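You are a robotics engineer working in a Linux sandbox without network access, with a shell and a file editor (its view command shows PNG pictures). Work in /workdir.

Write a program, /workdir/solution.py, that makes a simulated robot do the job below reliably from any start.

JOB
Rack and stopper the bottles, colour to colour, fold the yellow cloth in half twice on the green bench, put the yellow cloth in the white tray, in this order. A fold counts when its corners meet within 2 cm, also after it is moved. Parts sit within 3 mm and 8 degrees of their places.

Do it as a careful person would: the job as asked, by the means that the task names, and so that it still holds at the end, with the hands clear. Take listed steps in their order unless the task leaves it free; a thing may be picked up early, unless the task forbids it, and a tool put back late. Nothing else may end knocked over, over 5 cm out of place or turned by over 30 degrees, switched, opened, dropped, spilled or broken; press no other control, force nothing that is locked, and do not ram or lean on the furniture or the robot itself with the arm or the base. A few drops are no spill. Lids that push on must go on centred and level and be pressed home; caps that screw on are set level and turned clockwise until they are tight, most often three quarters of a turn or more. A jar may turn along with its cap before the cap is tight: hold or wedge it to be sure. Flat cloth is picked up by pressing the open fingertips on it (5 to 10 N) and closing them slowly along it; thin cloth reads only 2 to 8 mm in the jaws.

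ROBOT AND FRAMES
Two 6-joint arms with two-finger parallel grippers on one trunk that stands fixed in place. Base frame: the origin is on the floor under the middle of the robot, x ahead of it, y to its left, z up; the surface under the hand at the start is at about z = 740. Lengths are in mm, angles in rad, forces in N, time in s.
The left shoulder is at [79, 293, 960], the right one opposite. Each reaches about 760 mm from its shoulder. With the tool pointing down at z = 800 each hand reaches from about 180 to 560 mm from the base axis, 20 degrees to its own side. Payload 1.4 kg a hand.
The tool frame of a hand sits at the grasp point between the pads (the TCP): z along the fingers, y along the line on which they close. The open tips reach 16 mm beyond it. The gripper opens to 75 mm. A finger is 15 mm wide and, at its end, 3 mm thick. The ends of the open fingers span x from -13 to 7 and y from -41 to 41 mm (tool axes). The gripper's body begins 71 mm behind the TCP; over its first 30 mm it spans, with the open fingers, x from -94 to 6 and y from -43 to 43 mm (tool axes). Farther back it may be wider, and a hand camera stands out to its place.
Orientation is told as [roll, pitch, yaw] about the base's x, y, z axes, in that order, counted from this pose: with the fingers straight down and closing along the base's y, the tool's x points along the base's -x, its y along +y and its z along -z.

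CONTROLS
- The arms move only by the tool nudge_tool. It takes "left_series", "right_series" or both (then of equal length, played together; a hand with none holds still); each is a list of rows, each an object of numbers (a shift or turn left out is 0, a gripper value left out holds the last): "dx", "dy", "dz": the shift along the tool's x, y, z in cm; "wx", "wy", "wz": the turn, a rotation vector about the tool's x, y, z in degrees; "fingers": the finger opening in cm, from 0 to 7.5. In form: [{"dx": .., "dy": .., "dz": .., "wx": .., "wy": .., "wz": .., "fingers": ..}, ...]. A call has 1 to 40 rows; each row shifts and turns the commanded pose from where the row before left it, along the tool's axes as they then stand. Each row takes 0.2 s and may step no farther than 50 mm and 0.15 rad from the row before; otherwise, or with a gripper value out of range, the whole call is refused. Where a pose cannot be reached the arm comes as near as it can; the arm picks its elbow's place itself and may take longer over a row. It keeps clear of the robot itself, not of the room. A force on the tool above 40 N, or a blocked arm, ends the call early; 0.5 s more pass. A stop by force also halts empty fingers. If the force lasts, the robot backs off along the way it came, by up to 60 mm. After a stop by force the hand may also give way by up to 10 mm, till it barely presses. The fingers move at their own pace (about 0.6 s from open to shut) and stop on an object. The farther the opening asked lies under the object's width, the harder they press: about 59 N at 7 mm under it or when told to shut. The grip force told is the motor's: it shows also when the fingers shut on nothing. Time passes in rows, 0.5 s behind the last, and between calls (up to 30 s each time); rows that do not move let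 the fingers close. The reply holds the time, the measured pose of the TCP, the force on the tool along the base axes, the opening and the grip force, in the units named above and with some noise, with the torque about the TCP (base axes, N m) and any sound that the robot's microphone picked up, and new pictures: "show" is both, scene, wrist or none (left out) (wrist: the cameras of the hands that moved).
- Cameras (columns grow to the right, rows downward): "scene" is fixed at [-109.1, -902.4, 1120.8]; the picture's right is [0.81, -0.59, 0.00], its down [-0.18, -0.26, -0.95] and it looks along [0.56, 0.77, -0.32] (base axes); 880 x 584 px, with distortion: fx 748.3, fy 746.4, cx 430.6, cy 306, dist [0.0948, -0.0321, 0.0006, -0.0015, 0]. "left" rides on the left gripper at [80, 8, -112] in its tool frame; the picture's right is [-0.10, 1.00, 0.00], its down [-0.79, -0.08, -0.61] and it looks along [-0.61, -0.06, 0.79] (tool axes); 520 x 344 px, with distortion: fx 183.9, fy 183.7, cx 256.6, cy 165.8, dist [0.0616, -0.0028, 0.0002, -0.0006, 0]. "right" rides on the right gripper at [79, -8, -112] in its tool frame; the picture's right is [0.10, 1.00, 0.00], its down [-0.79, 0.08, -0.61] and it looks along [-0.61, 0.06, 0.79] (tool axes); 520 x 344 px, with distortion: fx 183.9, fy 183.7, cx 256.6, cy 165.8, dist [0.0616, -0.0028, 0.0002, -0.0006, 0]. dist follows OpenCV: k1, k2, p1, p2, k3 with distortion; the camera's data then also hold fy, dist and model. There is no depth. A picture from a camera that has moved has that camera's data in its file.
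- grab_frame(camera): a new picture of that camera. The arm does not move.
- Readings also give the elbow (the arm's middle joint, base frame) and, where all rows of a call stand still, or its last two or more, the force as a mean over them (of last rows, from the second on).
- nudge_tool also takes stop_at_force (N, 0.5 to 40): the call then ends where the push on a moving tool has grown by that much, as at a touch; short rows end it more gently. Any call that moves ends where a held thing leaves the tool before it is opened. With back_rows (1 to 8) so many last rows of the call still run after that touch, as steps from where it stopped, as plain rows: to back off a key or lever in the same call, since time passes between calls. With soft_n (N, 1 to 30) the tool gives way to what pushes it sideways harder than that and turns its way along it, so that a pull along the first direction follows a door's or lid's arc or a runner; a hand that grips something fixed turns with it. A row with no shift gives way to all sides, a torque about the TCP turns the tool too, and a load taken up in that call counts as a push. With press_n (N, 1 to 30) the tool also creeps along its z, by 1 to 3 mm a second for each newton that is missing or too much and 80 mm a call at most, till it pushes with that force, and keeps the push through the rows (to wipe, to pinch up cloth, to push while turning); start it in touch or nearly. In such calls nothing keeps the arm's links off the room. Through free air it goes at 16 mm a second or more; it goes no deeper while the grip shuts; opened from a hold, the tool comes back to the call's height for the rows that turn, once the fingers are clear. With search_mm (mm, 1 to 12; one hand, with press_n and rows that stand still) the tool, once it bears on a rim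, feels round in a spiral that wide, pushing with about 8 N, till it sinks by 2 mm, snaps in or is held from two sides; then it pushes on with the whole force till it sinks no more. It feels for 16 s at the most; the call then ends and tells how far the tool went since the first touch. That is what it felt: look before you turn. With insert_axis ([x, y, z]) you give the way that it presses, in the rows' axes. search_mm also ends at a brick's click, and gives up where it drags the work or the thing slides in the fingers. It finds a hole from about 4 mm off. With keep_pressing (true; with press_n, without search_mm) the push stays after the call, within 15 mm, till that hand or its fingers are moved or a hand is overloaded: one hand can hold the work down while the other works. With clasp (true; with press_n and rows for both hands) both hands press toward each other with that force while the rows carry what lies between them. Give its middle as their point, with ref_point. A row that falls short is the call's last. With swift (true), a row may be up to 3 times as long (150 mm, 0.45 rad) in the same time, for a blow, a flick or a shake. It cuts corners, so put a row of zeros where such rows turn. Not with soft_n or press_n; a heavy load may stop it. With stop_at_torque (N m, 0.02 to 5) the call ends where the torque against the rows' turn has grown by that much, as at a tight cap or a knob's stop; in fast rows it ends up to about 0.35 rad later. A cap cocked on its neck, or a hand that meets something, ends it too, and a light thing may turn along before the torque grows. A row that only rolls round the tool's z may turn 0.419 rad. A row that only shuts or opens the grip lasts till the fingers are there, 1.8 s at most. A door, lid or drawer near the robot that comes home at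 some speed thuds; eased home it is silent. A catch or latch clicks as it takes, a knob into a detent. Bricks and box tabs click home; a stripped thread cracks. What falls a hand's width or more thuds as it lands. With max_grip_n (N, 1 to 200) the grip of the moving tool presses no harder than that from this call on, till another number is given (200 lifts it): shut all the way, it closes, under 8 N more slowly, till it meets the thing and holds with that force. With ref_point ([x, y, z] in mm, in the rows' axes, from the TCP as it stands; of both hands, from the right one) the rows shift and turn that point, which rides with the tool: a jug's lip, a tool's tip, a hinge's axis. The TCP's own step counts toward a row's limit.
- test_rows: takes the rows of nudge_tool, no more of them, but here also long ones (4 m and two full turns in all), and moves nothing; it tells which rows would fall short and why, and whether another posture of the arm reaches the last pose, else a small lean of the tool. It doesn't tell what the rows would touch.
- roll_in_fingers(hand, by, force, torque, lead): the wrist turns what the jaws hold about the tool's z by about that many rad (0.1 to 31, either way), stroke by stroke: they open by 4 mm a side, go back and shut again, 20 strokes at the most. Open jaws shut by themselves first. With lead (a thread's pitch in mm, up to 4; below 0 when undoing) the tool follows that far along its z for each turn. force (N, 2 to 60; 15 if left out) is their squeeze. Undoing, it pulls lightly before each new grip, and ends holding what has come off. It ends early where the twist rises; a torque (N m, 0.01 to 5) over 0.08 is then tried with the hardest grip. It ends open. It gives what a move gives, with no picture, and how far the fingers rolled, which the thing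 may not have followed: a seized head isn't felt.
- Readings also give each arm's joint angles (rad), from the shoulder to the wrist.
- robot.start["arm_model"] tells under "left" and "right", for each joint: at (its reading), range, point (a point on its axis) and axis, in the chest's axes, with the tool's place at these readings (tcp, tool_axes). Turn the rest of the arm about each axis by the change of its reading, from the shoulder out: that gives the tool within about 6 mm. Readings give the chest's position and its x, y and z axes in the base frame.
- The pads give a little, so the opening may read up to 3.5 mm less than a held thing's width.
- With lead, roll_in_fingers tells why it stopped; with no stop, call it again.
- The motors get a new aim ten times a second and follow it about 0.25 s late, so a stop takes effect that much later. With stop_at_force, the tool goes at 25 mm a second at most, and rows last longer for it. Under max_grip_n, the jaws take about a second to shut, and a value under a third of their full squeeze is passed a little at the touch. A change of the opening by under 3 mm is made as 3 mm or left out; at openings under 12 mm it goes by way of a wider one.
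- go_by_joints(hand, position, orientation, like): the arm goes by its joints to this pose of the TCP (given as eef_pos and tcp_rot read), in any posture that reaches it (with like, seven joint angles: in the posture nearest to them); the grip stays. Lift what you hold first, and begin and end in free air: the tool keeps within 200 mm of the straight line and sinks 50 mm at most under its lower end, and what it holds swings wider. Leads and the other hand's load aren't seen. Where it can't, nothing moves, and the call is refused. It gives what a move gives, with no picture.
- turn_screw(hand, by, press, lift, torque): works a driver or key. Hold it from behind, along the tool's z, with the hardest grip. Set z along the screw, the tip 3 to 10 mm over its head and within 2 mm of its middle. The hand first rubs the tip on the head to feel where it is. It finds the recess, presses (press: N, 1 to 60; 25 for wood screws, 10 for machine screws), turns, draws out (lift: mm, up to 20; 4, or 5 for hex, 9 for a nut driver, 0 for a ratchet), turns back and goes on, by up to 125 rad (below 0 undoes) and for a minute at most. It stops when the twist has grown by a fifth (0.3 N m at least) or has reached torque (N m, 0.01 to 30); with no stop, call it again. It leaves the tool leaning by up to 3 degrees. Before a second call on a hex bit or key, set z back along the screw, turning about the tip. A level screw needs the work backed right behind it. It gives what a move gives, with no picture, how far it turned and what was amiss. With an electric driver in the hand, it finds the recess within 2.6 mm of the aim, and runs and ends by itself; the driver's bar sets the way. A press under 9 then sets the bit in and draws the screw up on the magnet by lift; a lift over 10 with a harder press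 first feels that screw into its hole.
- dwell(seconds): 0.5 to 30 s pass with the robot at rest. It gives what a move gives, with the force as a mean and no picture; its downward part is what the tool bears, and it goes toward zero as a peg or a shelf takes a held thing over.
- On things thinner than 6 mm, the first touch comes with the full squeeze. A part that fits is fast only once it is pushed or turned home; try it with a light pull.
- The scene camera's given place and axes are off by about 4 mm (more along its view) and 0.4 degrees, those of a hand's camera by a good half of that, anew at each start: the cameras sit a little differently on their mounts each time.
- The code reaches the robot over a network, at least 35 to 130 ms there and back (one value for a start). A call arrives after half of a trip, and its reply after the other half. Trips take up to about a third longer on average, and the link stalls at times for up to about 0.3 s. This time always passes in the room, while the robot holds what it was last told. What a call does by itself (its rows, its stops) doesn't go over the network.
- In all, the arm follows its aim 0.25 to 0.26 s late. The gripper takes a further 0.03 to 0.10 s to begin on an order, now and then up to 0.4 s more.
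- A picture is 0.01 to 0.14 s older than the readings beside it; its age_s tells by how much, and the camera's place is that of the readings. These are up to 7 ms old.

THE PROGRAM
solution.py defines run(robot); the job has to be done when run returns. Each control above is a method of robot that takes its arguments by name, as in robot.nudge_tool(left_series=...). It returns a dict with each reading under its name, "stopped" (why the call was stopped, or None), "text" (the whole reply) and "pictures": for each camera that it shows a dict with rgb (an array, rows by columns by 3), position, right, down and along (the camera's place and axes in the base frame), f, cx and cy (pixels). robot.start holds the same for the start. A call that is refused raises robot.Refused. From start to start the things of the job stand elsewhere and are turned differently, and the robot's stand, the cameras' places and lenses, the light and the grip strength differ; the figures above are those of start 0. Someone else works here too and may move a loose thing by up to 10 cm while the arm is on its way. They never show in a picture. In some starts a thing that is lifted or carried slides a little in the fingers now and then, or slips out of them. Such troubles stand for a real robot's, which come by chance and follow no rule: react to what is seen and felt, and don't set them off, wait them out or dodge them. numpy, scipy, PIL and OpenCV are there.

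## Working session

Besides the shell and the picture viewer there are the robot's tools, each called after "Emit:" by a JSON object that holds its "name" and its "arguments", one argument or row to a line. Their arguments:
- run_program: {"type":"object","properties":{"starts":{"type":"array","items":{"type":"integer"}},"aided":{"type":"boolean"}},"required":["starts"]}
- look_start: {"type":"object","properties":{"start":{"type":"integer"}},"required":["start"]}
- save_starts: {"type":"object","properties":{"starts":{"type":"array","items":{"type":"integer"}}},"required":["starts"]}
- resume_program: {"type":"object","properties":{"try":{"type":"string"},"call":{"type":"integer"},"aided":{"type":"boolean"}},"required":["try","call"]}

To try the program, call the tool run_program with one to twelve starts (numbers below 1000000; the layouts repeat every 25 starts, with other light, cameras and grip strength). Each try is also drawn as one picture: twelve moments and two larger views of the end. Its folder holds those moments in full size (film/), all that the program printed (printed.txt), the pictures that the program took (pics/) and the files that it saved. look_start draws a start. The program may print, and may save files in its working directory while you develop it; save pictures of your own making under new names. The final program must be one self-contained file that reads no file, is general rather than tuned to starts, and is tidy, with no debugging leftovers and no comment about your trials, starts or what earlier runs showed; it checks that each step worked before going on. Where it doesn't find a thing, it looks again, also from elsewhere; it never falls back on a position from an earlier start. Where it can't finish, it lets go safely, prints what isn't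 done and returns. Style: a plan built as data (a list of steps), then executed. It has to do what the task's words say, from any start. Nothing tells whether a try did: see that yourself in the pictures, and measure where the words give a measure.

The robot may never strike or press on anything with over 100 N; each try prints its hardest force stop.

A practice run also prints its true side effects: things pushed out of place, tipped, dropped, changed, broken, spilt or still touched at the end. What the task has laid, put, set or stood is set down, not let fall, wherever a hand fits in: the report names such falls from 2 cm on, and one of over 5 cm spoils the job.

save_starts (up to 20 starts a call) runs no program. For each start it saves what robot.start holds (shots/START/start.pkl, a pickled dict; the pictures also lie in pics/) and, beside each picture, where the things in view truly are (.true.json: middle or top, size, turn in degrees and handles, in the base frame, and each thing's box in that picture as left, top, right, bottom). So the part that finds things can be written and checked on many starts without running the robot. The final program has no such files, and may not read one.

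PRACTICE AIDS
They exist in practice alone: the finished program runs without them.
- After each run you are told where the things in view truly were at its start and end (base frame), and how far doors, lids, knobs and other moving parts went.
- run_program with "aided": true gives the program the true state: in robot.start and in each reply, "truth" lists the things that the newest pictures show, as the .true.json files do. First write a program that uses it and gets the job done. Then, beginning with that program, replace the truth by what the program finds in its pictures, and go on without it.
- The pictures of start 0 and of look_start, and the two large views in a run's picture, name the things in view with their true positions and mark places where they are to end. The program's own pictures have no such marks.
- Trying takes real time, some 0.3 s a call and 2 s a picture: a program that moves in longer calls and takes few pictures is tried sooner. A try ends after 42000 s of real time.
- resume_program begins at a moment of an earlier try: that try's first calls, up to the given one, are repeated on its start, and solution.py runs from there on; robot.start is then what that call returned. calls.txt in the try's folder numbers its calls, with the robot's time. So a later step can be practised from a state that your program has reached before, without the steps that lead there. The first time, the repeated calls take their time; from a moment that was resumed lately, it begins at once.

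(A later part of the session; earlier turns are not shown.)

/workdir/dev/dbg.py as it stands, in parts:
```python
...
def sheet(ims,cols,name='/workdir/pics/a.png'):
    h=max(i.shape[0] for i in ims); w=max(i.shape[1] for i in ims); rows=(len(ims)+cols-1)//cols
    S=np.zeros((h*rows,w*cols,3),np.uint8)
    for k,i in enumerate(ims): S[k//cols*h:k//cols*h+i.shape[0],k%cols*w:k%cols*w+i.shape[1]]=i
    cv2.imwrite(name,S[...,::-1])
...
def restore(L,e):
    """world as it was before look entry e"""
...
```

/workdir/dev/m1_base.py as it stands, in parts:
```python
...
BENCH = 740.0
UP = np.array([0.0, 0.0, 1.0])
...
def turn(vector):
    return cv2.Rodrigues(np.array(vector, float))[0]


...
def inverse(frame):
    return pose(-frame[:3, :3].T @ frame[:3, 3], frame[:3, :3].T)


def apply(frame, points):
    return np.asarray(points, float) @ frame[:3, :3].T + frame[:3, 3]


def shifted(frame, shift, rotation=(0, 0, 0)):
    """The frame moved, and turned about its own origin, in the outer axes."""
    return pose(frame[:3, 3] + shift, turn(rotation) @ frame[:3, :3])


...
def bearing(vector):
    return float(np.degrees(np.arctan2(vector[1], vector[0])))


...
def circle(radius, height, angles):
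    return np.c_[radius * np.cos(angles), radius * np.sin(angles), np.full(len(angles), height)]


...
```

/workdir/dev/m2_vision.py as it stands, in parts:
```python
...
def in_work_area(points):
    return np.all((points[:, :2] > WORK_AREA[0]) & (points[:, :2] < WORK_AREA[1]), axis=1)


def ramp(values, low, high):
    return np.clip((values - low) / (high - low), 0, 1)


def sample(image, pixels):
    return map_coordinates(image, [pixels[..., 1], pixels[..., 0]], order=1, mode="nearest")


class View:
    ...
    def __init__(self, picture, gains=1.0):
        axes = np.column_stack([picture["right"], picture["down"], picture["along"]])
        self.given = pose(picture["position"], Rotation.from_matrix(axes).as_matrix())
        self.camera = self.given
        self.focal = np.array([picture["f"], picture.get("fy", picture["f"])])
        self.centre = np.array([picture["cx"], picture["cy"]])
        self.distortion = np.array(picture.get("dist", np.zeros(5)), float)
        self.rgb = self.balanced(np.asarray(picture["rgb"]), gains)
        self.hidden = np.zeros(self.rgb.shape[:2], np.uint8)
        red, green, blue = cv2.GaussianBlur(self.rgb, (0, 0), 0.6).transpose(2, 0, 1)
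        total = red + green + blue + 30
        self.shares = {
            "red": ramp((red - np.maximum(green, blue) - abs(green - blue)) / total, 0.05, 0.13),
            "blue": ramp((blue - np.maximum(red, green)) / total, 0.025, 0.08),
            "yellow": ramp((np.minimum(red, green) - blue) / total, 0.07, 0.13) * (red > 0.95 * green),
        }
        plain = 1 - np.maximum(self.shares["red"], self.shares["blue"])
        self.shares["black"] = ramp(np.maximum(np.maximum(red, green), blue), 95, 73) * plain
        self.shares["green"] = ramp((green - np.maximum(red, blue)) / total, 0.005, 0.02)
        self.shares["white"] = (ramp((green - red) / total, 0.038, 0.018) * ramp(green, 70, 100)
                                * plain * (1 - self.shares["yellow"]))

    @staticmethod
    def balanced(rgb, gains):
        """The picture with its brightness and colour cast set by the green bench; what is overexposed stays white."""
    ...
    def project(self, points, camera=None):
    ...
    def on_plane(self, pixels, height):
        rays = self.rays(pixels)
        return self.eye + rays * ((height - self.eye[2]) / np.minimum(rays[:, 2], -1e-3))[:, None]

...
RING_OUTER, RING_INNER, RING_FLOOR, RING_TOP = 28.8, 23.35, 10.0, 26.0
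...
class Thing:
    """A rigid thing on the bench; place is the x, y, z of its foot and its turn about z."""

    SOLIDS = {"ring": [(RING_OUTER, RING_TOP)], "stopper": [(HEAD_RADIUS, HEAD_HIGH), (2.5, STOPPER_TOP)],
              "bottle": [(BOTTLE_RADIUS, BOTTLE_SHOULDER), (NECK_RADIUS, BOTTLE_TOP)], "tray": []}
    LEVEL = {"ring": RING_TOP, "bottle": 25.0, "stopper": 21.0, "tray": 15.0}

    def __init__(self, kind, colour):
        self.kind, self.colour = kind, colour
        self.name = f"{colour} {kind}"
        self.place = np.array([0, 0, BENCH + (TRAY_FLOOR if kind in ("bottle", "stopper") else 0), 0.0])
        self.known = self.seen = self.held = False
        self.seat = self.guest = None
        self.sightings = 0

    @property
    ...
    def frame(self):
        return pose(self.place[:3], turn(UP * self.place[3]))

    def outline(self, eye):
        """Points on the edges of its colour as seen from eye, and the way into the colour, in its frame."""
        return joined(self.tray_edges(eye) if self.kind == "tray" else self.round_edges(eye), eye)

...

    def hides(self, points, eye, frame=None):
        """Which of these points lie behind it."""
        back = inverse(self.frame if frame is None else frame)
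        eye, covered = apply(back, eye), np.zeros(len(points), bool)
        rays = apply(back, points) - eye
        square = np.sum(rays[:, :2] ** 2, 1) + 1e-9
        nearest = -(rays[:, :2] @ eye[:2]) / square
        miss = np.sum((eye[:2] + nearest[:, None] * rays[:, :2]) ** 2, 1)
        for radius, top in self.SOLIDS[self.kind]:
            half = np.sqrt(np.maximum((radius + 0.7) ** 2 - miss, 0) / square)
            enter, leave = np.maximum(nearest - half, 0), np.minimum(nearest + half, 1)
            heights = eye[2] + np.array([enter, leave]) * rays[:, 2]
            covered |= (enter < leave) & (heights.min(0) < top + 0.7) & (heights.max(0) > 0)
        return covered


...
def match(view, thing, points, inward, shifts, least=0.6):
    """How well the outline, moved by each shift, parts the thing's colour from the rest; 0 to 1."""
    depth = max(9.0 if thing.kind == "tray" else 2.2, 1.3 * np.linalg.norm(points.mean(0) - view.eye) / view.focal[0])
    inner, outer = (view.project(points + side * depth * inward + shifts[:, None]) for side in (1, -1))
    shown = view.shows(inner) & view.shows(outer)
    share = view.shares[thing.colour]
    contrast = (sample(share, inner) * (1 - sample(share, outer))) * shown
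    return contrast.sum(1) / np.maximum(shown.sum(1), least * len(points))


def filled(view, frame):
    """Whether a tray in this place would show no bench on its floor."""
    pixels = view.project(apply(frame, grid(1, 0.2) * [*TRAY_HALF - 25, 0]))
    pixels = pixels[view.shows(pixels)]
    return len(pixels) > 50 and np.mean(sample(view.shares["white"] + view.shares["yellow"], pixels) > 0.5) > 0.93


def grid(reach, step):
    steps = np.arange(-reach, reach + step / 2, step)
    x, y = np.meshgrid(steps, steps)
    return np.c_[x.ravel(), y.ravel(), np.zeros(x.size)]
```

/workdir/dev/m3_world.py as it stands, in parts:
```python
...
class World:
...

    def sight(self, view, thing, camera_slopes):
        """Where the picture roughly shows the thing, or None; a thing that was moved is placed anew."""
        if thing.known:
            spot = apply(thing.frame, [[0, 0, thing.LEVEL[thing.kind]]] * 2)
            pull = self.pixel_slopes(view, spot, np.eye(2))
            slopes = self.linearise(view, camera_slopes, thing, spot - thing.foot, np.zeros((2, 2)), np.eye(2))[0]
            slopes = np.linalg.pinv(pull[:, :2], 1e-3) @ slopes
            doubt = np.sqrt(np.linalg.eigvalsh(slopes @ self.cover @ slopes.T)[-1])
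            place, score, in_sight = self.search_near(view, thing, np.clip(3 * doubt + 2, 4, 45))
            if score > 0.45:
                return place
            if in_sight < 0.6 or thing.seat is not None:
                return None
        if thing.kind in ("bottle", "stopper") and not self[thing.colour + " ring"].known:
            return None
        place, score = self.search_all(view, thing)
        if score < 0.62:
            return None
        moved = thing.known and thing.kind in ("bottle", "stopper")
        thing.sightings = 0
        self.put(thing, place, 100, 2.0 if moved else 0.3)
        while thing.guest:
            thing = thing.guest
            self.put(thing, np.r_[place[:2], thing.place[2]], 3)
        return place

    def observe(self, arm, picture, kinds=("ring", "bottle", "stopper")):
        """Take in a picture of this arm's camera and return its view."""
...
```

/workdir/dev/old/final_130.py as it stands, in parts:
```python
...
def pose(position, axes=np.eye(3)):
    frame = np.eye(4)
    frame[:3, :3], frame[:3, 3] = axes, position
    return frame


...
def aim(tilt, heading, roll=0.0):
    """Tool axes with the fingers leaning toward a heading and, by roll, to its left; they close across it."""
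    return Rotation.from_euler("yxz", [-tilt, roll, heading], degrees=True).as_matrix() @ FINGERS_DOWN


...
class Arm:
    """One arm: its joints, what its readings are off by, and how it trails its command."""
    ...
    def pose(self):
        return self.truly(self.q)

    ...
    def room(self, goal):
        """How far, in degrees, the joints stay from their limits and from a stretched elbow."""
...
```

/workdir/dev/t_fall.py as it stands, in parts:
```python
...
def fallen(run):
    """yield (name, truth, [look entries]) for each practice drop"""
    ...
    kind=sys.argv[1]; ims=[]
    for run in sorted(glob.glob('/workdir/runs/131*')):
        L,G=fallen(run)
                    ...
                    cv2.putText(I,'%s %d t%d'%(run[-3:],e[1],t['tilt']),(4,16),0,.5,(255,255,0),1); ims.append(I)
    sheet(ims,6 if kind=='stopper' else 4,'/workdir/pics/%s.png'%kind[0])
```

View /workdir/pics/s.png

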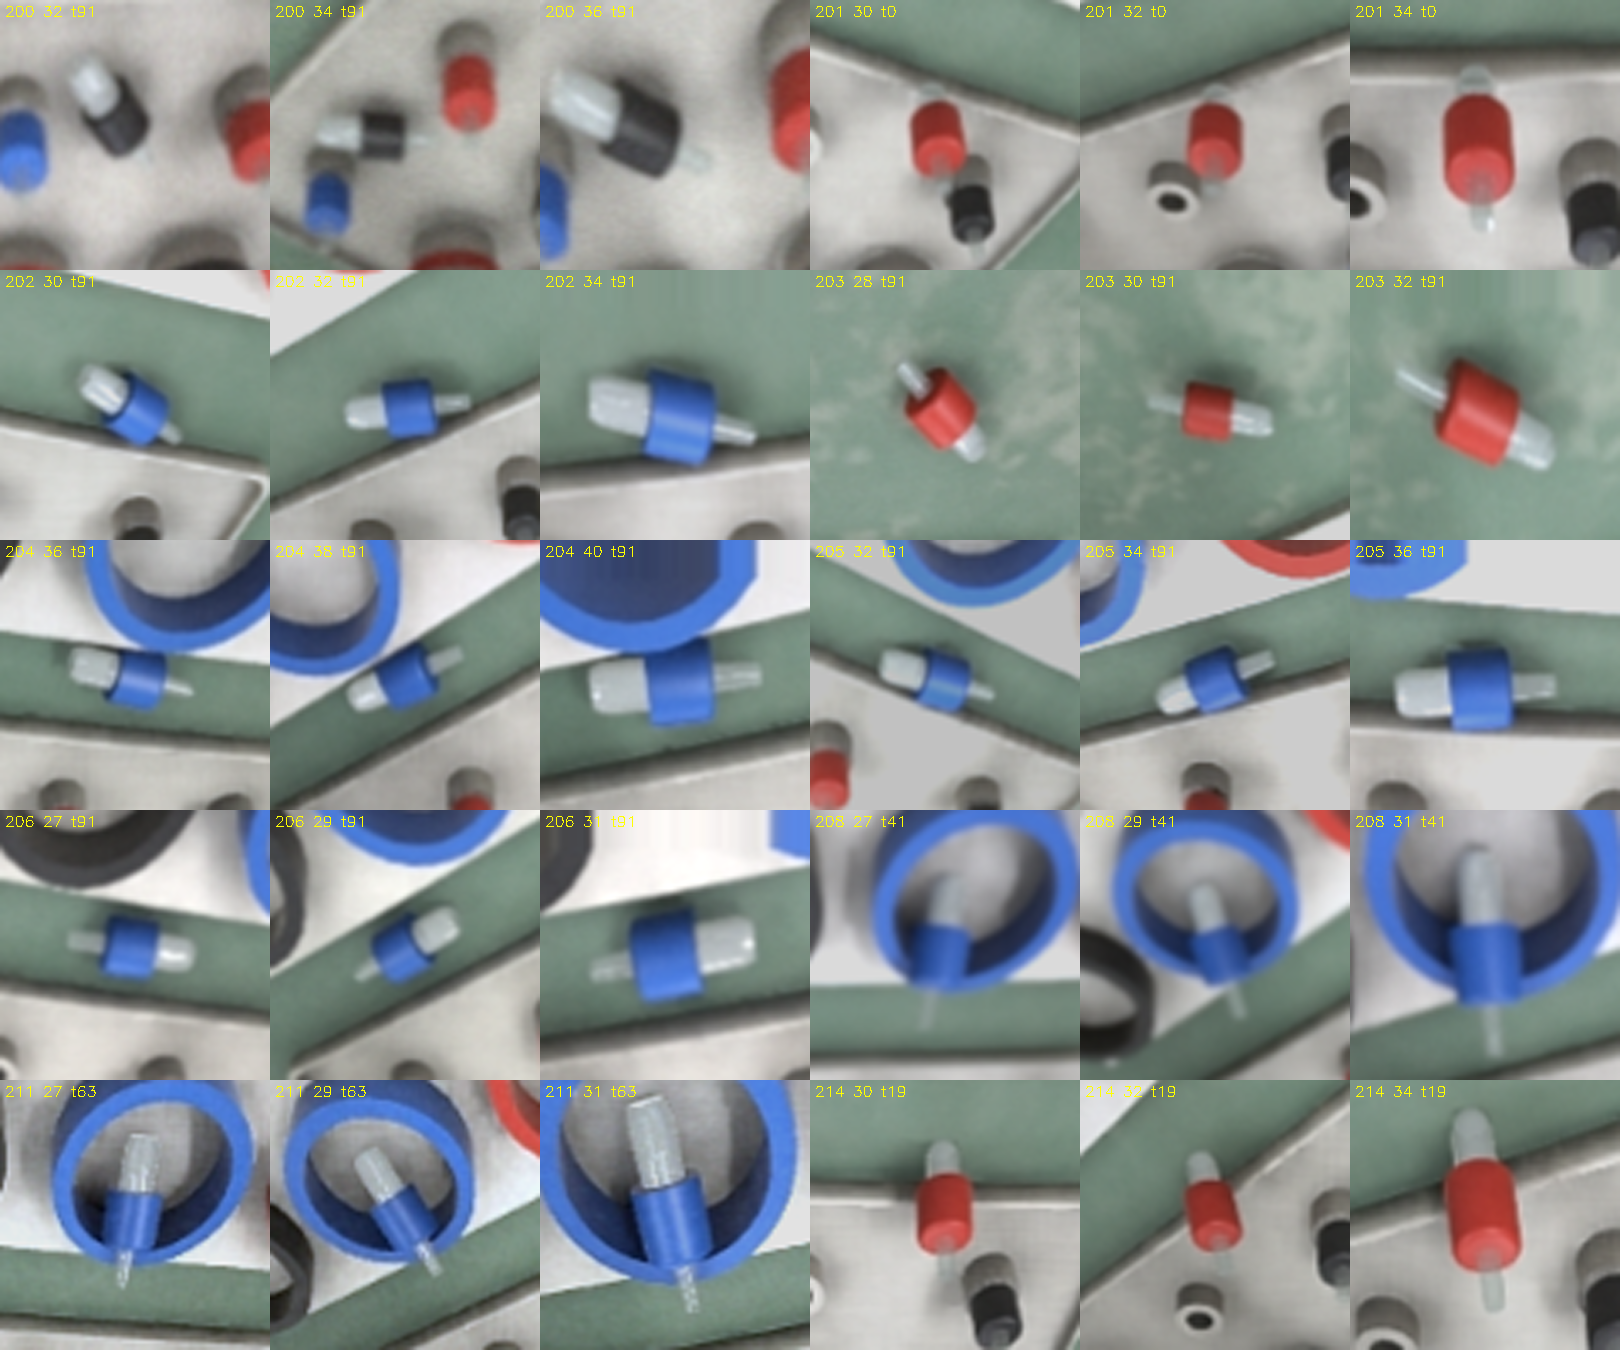

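View /workdir/pics/b.png

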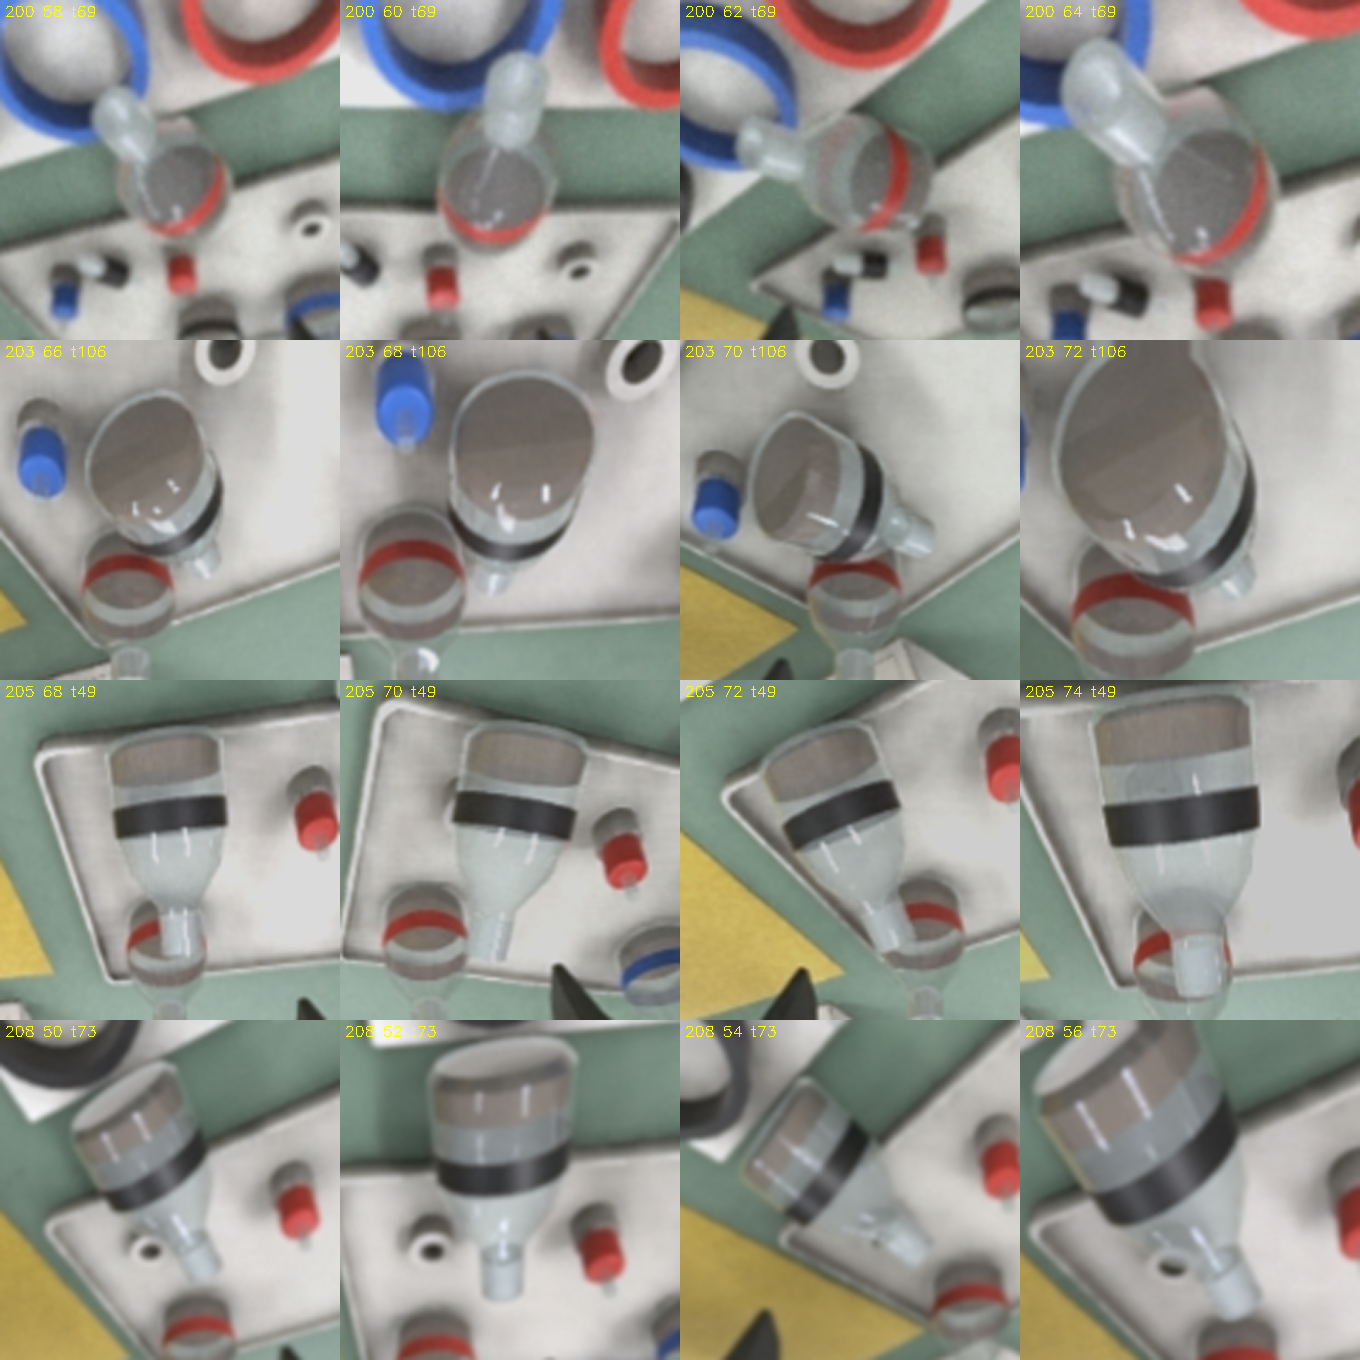

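```bash
cd /workdir/dev; python3 - <<'P'
from dbg import *
L=pickle.load(open('/workdir/runs/131_start205/log.pkl','rb'))
for t in L[0][2]['truth'] if isinstance(L[0][2]['truth'],list) else sum(L[0][2]['truth'].values(),[]):
    if t['name'] in('green bench','bottle rack'): print({k:v for k,v in t.items() if k!='box'})
seen=set()
for e in L:
    if e[0]=='send':
        tr=e[2].get('truth') or []
        if isinstance(tr,dict): tr=sum(tr.values(),[])
        for t in tr:
            if t['name'] not in seen and t['name'] in ('bottle tray',): seen.add(t['name']); print(t)
arm=Arm('left',L[0][2])
for r in (290,350,410):
    print('radius',r,' headings',list(range(-120,121,20)))
    for tilt in (-50,-40,-20,0,20,40,50):
        print('%4d'%tilt,' '.join('%4.0f'%max(-9,min(arm.room(pose(arm.base*[1,1,0]+[r,0,z],aim(tilt,h))) for z in (772,900))) for h in range(-120,121,20)))
P
```

```text
{'name': 'bottle rack', 'centre': [440.0, 360.0, 753.0], 'size': [216.0, 90.0, 26.0], 'yaw': -90.0, 'tilt': 0, 'foot_top_z': [740.0, 766.0]}
{'name': 'green bench', 'top': [520.0, 40.0, 740.0], 'size': [1260.0, 780.0], 'yaw': -90.0}
{'name': 'bottle tray', 'centre': [590.0, 360.0, 748.0], 'size': [230.0, 150.0, 16.0], 'yaw': -90.0, 'tilt': 0, 'foot_top_z': [740.0, 756.0]}
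radius 290  headings [-120, -100, -80, -60, -40, -20, 0, 20, 40, 60, 80, 100, 120]
 -50   32   28    9   -9   -9   -9   -9   -9   -9   -9    9   28   32
 -40   27   31   16    3   -9   -9   -9   -9   -9    3   16   31   27
 -20   17   33   25   18   12    8    7    8   12   18   25   33   17
   0    6   27   30   30   29   29   29   29   29   30   30   27    6
  20   -9   14   32   40   38   36   35   36   38   40   32   14   -9
  40   -9   -5   22   34   24   17   15   17   24   34   22   -5   -9
  50   -9   -9   13   32   18   10    7   10   18   32   13   -9   -9
radius 350  headings [-120, -100, -80, -60, -40, -20, 0, 20, 40, 60, 80, 100, 120]
 -50   22   27    3   -9   -9   -9   -9   -9   -9   -9    3   27   22
 -40   20   30   10   -9   -9   -9   -9   -9   -9   -9   10   30   20
 -20   13   31   21   11    3   -9   -9   -9    3   11   21   31   13
   0    5   25   27   26   25   24   24   24   25   26   27   25    5
  20   -9   15   30   38   44   48   50   48   44   38   30   15   -9
  40   -9    1   25   48   38   31   29   31   38   48   25    1   -9
  50   -9   -9   18   40   31   23   21   23   31   40   18   -9   -9
radius 410  headings [-120, -100, -80, -60, -40, -20, 0, 20, 40, 60, 80, 100, 120]
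 -50   16   23   -9   -9   -9   -9   -9   -9   -9   -9   -9   23   16
 -40   15   25    1   -9   -9   -9   -9   -9   -9   -9   -9   25   15
 -20   10   26   13   -3   -9   -9   -9   -9   -9   -2   13   26   10
   0    4   22   20   18   16   15   14   15   16   18   20   22    4
  20   -9   15   24   33   40   44   46   44   40   33   24   15   -9
  40   -9    2   24   46   53   46   44   46   53   46   24    2   -9
  50   -9   -9   22   41   46   38   35   38   46   41   22   -9   -9
```

```bash
cd /workdir/dev; cat > t_fall2.py <<'E'
from t_fall import *
ims=[]
for run in sorted(glob.glob('/workdir/runs/131*')):
    L,G=fallen(run)
    for t,es in G:
        if 'stopper' in t['name'] and run[-3:] in('200','202','208','214','206') or 'bottle' in t['name'] and t['tilt']>5:
            for e in es[3:5]:
                W=restore(L,e); v=W.observe(W.arms['left'],e[3],['ring']); q=v.project(np.array(t['centre'])); R=40 if 'stopper' in t['name'] else 60
                r,g,b=cv2.GaussianBlur(v.rgb,(0,0),0.8).transpose(2,0,1); tot=r+g+b+30
                A=np.dstack([128+(r-g)/tot*4000,128+(r-b)/tot*4000,128+(r-b)/tot*4000*0]); A[...,2]=A[...,1]; 
                B=np.repeat((128+(r-b)/tot*4000)[...,None],3,2); C=np.repeat((128+(r-g)/tot*4000)[...,None],3,2)
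                for X in (v.rgb,B,C):
                    I=cv2.getRectSubPix(X.astype(np.float32),(2*R,2*R),tuple(map(float,q))); ims.append(cv2.resize(np.clip(I,0,255).astype(np.uint8),(170,170),interpolation=cv2.INTER_CUBIC))
sheet(ims,9)
E
python3 t_fall2.py
```

```text
(no output)
```

View /workdir/pics/a.png

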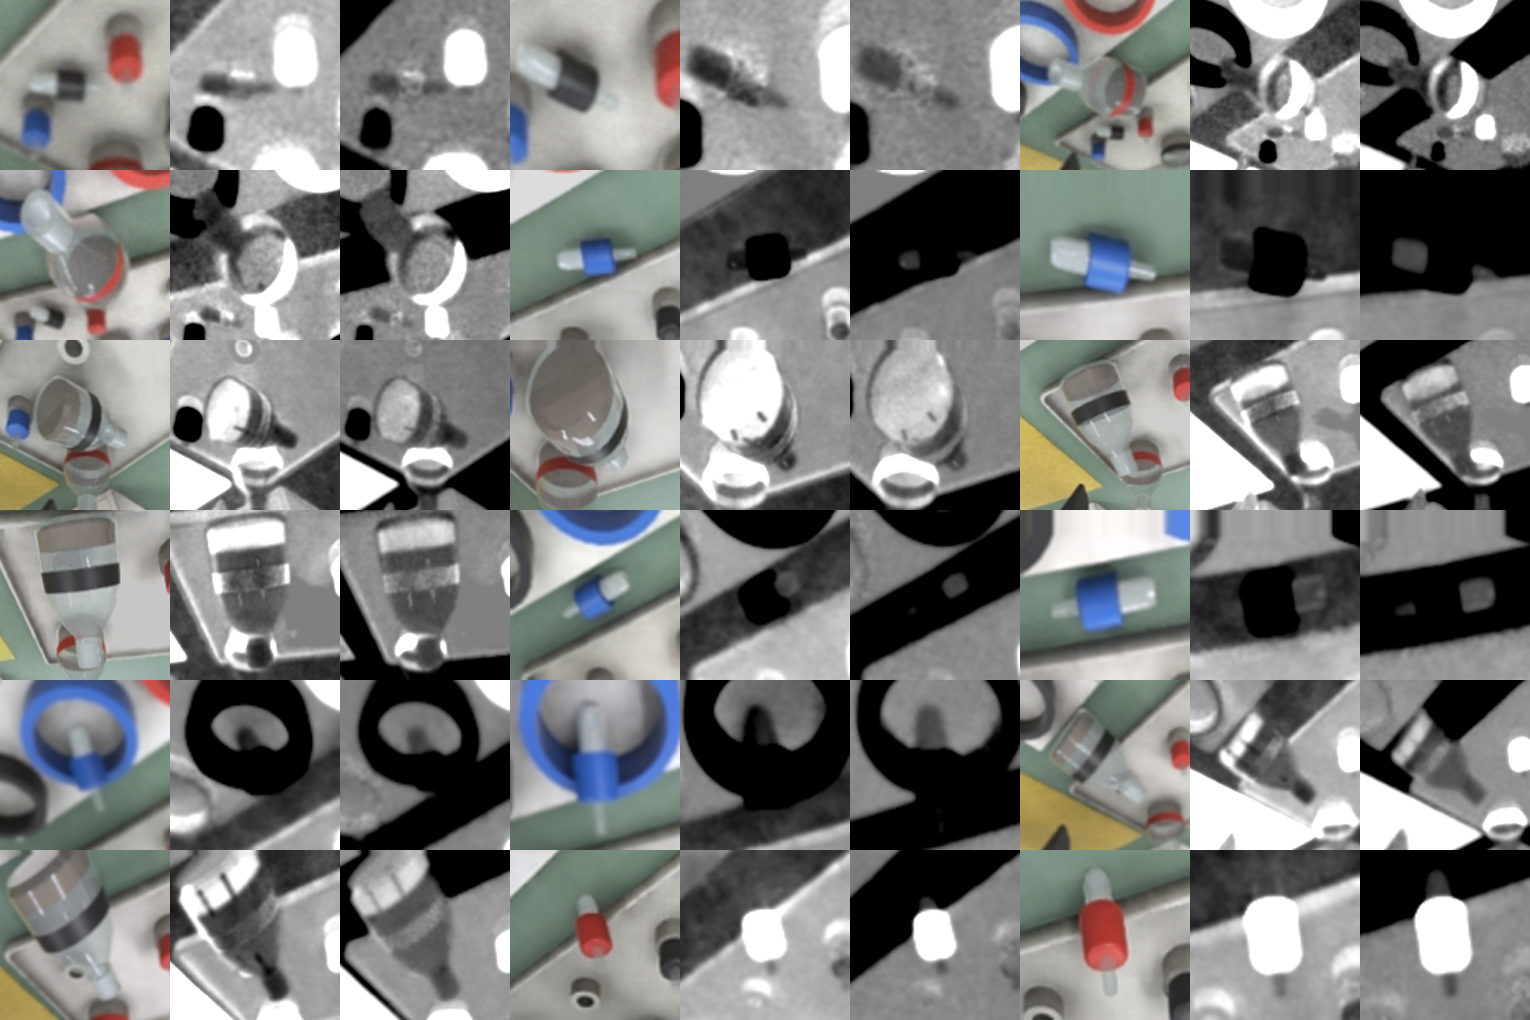

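```bash
cd /workdir/dev; cat ed.py | head -20; python3 - <<'P'
import re
def sub(f,a,b,n=1):
    s=open(f).read(); assert s.count(a)>=1,(f,a); assert n==0 or s.count(a)==n,(f,a,s.count(a)); open(f,'w').write(s.replace(a,b))
f='m2_vision.py'
sub(f,'''                                * plain * (1 - self.shares["yellow"]))
''','''                                * plain * (1 - self.shares["yellow"]))
        self.shares["glass"] = (ramp((blue - red) / total, -0.002, 0.008) * ramp(green, 100, 130)
                                * plain * (1 - self.shares["green"]))
''')
sub(f,'''    """A rigid thing on the bench; place is the x, y, z of its foot and its turn about z."""
''','''    """A rigid thing on the bench; place is the x, y, z of its foot and its turn about z, lean how it has fallen."""
''')
sub(f,'''    LEVEL = {"ring": RING_TOP, "bottle": 25.0, "stopper": 21.0, "tray": 15.0}
''','''    LEVEL = {"ring": RING_TOP, "bottle": 25.0, "stopper": 21.0, "tray": 15.0}
    GLASS = {"bottle": [(15.0, 46.0), (6.0, 68.0)], "stopper": [(4.0, 4.0), (4.0, 9.0)]}
''')
sub(f,'''        self.known = self.seen = self.held = False
''','''        self.lean = np.eye(3)
        self.known = self.seen = self.held = self.fallen = False
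''')
sub(f,'''turn(UP * self.place[3]))''','''turn(UP * self.place[3]) @ self.lean)''')
sub(f,'''    def hides(self, points, eye, frame=None):''','''    def hides(self, points, eye, frame=None, margin=0.7):''')
sub(f,'''(radius + 0.7) ** 2''','''(radius + margin) ** 2''')
sub(f,'''heights.min(0) < top + 0.7''','''heights.min(0) < top + margin''')
sub(f,'''    depth = max(9.0 if''','''    if len(points) < 4:
        return np.zeros(len(shifts))
    depth = max(9.0 if''')
sub(f,'''def filled(view, frame):''','''def likeness(views, thing, middle, shifts):
    """How well the pictures show the thing's colour and its glass, with its middle in this pose and so shifted."""
    frame, scores = middle @ pose(-UP * thing.LEVEL[thing.kind]), []
    for view in views:
        eye = apply(inverse(frame), view.eye)
        points, inward = thing.outline(eye)
        facing = np.arctan2(eye[1], eye[0]) + np.array([-1.1, 0, 1.1])
        glass = apply(frame, np.vstack([circle(*ring, facing) for ring in thing.GLASS[thing.kind]]))
        scores.append(match(view, thing, apply(frame, points), inward @ frame[:3, :3].T, shifts)
                      * (0.6 + 0.4 * sample(view.shares["glass"], view.project(glass + shifts[:, None])).mean(1)))
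    return np.mean(scores, axis=0)


def best_pose(views, thing, spot):
    """The frame near a spot, leaning any way, that fits the pictures best, and its score."""
    def placed(middle, reach, step):
        shifts = np.vstack([grid(reach, step) + UP * rise for rise in np.arange(-reach, reach + step / 2, step)])
        scores = likeness(views, thing, middle, shifts)
        return scores.max(), shifted(middle, shifts[scores.argmax()])

    def best(choices, count):
        return sorted(choices, key=lambda choice: -choice[0])[:count]

    leans = [turn(UP * way) @ turn([0, lean, 0]) for lean in np.radians(np.arange(0, 120, 15))
             for way in np.linspace(0, 2 * np.pi, 1 + int(22 * np.sin(lean)), endpoint=False)]
    choices = best([placed(pose(np.r_[spot, BENCH + 27], lean), 21, 3) for lean in leans], 6)
    for angle, count in ((0.12, 2), (0.06, 1), (0.03, 1)):
        choices = best([placed(middle @ pose([0, 0, 0], turn(angle * way)), 2, 1)
                        for _, middle in choices for way in grid(1, 1)], count)
    return choices[0][1] @ pose(-UP * thing.LEVEL[thing.kind]), choices[0][0]


def filled(view, frame):''')
f='m3_world.py'
sub(f,'''    def sight(self, view, thing, camera_slopes):''','''    def stray_spots(self, views, thing):
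        """Where the pictures show the thing's colour and no known thing accounts for it; the likeliest first."""
        spots, areas = [], []
        for view in views:
            pixels = np.argwhere((view.shares[thing.colour] > 0.6) & (view.hidden == 0))[:, ::-1]
            pixels = np.vstack([pixels, view.centre])
            points = view.on_plane(pixels, BENCH + 1.5 * thing.SOLIDS[thing.kind][0][0])
            distance = np.linalg.norm(points - view.eye, axis=1)
            stray = in_work_area(points) & (distance < 380)
            for other in self.things.values():
                if other is not thing and other.known:
                    stray &= ~other.hides(view.on_plane(pixels, BENCH), view.eye, margin=4)
            spots.append(points[stray, :2])
            areas.append(np.square(distance[stray] / view.focal[0]))
        spots, areas = np.vstack(spots), np.concatenate(areas)
        areas *= np.exp(-np.linalg.norm(spots - thing.place[:2], axis=1) / 100)
        while len(spots):
            cells, index = np.unique(np.round(spots / 20), axis=0, return_inverse=True)
            spot = 20 * cells[np.bincount(index.ravel(), areas).argmax()]
            near = np.linalg.norm(spots - spot, axis=1) < 30
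            yield np.average(spots[near], axis=0, weights=areas[near])
            spots, areas = spots[~near], areas[~near]

    def sight(self, view, thing, camera_slopes):''')
P
cat > t_fall3.py <<'E'
from t_fall import *
import itertools
ims=[]; kind=sys.argv[1]
for run in sorted(glob.glob('/workdir/runs/131*')):
    L,G=fallen(run)
    for t,es in G:
        if kind not in t['name']: continue
        V=[]
        for e in es:
            W=restore(L,e); V.append(W.observe(W.arms['left'],e[3],['ring']))
        th=W[t['name'].replace('density ','')]; c=np.array(t['centre'])
        sp=list(itertools.islice(W.stray_spots(V[:2],th),3)); t0=time.time()
        k=int(np.argmin([np.linalg.norm(s-c[:2]) for s in sp])); F,sc=best_pose(V[2:],th,sp[k])
        mid=apply(F,[0,0,39 if kind=='bottle' else 21])
        print(run[-3:],t['name'],'seed',k,(sp[k]-apply(F,[0,0,th.LEVEL[kind]])[:2]).round(),'score %.2f'%sc,'tilt %.0f / %d'%(np.degrees(np.arccos(F[2,2])),t['tilt']),'dir %.0f'%bearing(F[:3,2]),'err',(mid-c).round(1),'%.0fs'%(time.time()-t0),flush=True)
        for v in V[2:4]:
            R=40 if kind=='stopper' else 60; q=v.project(c); Z=200/(2*R)
            I=cv2.resize(np.clip(cv2.getRectSubPix(v.rgb,(2*R,2*R),tuple(map(float,q))),0,255).astype(np.uint8),(200,200),interpolation=cv2.INTER_CUBIC)
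            px=lambda P:((v.project(P)-q)*Z+99.5).round().astype(int)
            for p in px(apply(F,th.outline(apply(inverse(F),v.eye))[0])): cv2.circle(I,tuple(p),1,(0,255,0),-1)
            a,b=px(apply(F,[[0,0,0],[0,0,th.SOLIDS[kind][1][1]]])); cv2.arrowedLine(I,tuple(a),tuple(b),(255,255,0),1); cv2.putText(I,run[-3:],(4,16),0,.5,(255,255,0),1); ims.append(I)
sheet(ims,8,'/workdir/pics/%s.png'%kind[0])
E
python3 t_fall3.py bottle > /tmp/b.txt 2>&1 & python3 t_fall3.py stopper; wait; cat /tmp/b.txt
```

```text
def sub(f,a,b,n=1):
    s=open(f).read(); assert s.count(a)>=1,(f,a); open(f,'w').write(s.replace(a,b) if n==0 else s.replace(a,b,n))
def between(f,a,b,new):
    s=open(f).read(); i=s.index(a); j=s.index(b,i+1) if b else len(s); open(f,'w').write(s[:i]+new+s[j:])
200 black stopper seed 0 [-1.  3.] score 0.67 tilt 115 / 91 dir 23 err [-6.2 -7.5 -1. ] 9s
201 red stopper seed 0 [18. -1.] score 0.65 tilt 5 / 0 dir -45 err [ 2.1 -1.6  0. ] 8s
202 blue stopper seed 0 [-2.  0.] score 0.92 tilt 65 / 91 dir 88 err [1.8 1.7 2. ] 8s
203 red stopper seed 0 [0. 1.] score 0.94 tilt 87 / 91 dir -136 err [-0.9 -1.8  4. ] 8s
204 blue stopper seed 0 [2. 0.] score 0.76 tilt 72 / 91 dir 91 err [0.7 0.9 3. ] 8s
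205 blue stopper seed 0 [-2.  0.] score 0.93 tilt 73 / 91 dir 109 err [2.  0.1 2. ] 9s
206 blue stopper seed 0 [-3.  1.] score 0.92 tilt 68 / 91 dir -103 err [ 1.4 -2.7  1. ] 9s
200 red density bottle seed 1 [-2. 21.] score 0.70 tilt 72 / 69 dir -173 err [-2.5 -3.6 -1.6] 13s
201 blue density bottle seed 0 [-25.  -9.] score 0.71 tilt 2 / 0 dir 135 err [ 4.6 -1.9 -3. ] 14s
202 black density bottle seed 0 [-26.  -5.] score 0.50 tilt 6 / 0 dir 120 err [ 6.6  2.3 -3.1] 14s
203 black density bottle seed 1 [ 9. 15.] score 0.57 tilt 105 / 106 dir 5 err [ 6.3  0.2 -0.6] 15s
204 red density bottle seed 0 [-24.   5.] score 0.57 tilt 10 / 0 dir 0 err [ 4.1 -1.4 -5.2] 14s
205 black density bottle seed 0 [2. 1.] score 0.81 tilt 53 / 49 dir 0 err [ 4.  -0.4 -0.6] 13s
206 red density bottle seed 0 [-24.   4.] score 0.55 tilt 3 / 0 dir -30 err [ 2.2 -1.3 -3. ] 13s
208 black density bottle seed 1 [-2. 23.] score 0.72 tilt 75 / 73 dir 4 err [ 3.5 -3.6 -2.4] 13s
211 red density bottle seed 0 [-24.   6.] score 0.65 tilt 3 / 0 dir 0 err [ 2.7 -2.  -4. ] 12s
214 blue density bottle seed 0 [-19.   5.] score 0.71 tilt 0 / 0 dir 0 err [ 2.1 -0.9 -3. ] 13sTraceback (most recent call last):
  File "/workdir/dev/t_fall3.py", line 13, in <module>
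    k=int(np.argmin([np.linalg.norm(s-c[:2]) for s in sp])); F,sc=best_pose(V[2:],th,sp[k])
          ~~~~~~~~~^^^^^^^^^^^^^^^^^^^^^^^^^^^^^^^^^^^^^^^
    return _wrapfunc(a, 'argmin', axis=axis, out=out, **kwds)
    return _wrapit(obj, method, *args, **kwds)
    result = getattr(arr, method)(*args, **kwds)
ValueError: attempt to get argmin of an empty sequence
```

```bash
cd /workdir/dev; python3 - <<'P'
from ed import *
f='m2_vision.py'
sub(f,'''        scores = likeness(views, thing, middle, shifts)
''','''        scores = likeness(views, thing, middle, shifts) - 0.2 * abs(middle[2, 2]) * np.hypot(*middle[:2, 2])
''')
sub(f,'''    """The frame near a spot, leaning any way, that fits the pictures best, and its score."""''','''    """The frame near a spot that fits the pictures best, standing or lying rather than leaning, and its score."""''')
sub(f,'''"stopper": [(4.0, 4.0), (4.0, 9.0)]}''','''"stopper": [(4.0, 3.0), (4.0, 9.0), (0.5, 38.0)]}''')
f='m3_world.py'
sub(f,'''            points = view.on_plane(pixels, BENCH + 1.5 * thing.SOLIDS[thing.kind][0][0])
''','''            points = view.on_plane(pixels, BENCH + 15)
''')
sub('t_fall3.py',"        k=int(","        if not sp: print(run[-3:],'no seed'); continue\n        k=int(")
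P
python3 t_fall3.py bottle > /tmp/b.txt 2>&1 & python3 t_fall3.py stopper; wait; cat /tmp/b.txt; python3 -c "
import cv2,numpy as np
cv2.imwrite('/workdir/pics/a.png',np.vstack([cv2.imread('/workdir/pics/s.png'),cv2.imread('/workdir/pics/b.png')]))"
```

```text
200 black stopper seed 0 [-4.  2.] score 0.60 tilt 90 / 91 dir 35 err [-5.2 -6.2 -1. ] 8s
201 red stopper seed 0 [16. -1.] score 0.68 tilt 3 / 0 dir 0 err [ 1.9 -1.4  4. ] 9s
202 blue stopper seed 0 [-5.  1.] score 0.82 tilt 77 / 91 dir 80 err [2.9 0.5 0. ] 8s
203 red stopper seed 0 [-2.  1.] score 0.94 tilt 88 / 91 dir -136 err [-0.8 -1.4  4. ] 10s
204 blue stopper seed 0 [-1.  0.] score 0.69 tilt 73 / 91 dir 96 err [1.9 1.1 0. ] 9s
205 blue stopper seed 0 [-4.  0.] score 0.88 tilt 73 / 91 dir 109 err [ 2.1 -0.1  2. ] 9s
206 blue stopper seed 0 [-5.  1.] score 0.83 tilt 72 / 91 dir -104 err [ 1.6 -2.3  1. ] 10s
208 no seed
211 no seed
214 red stopper seed 0 [ 4. -1.] score 0.70 tilt 18 / 19 dir 0 err [-0.5 -0.7 -1. ] 9s
200 red density bottle seed 1 [15. 18.] score 0.64 tilt 72 / 69 dir -175 err [-3.5 -4.  -0.6] 14s
201 blue density bottle seed 0 [ -8. -10.] score 0.71 tilt 2 / 0 dir 180 err [ 3.9 -2.1 -2. ] 15s
202 black density bottle seed 0 [-10.  -5.] score 0.51 tilt 4 / 0 dir 153 err [ 7.4  2.  -4. ] 14s
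203 black density bottle seed 1 [22. 13.] score 0.52 tilt 103 / 106 dir 4 err [ 7.5 -0.4 -1.2] 15s
204 red density bottle seed 0 [-10.   4.] score 0.56 tilt 0 / 0 dir 0 err [ 3.3 -1.9 -4. ] 16s
205 black density bottle seed 1 [18.  0.] score 0.71 tilt 51 / 49 dir 0 err [ 4.5 -0.1 -0.3] 14s
206 red density bottle seed 0 [-10.   2.] score 0.55 tilt 0 / 0 dir 0 err [ 3.2 -1.4 -4. ] 14s
208 black density bottle seed 0 [14. 18.] score 0.67 tilt 80 / 73 dir 0 err [ 3.  -5.3 -5.6] 14s
211 red density bottle seed 0 [-9.  3.] score 0.65 tilt 0 / 0 dir 0 err [ 2.7 -2.2 -4. ] 15s
214 blue density bottle seed 0 [-7.  3.] score 0.70 tilt 0 / 0 dir 0 err [ 2.6 -0.9 -4. ] 14s
```

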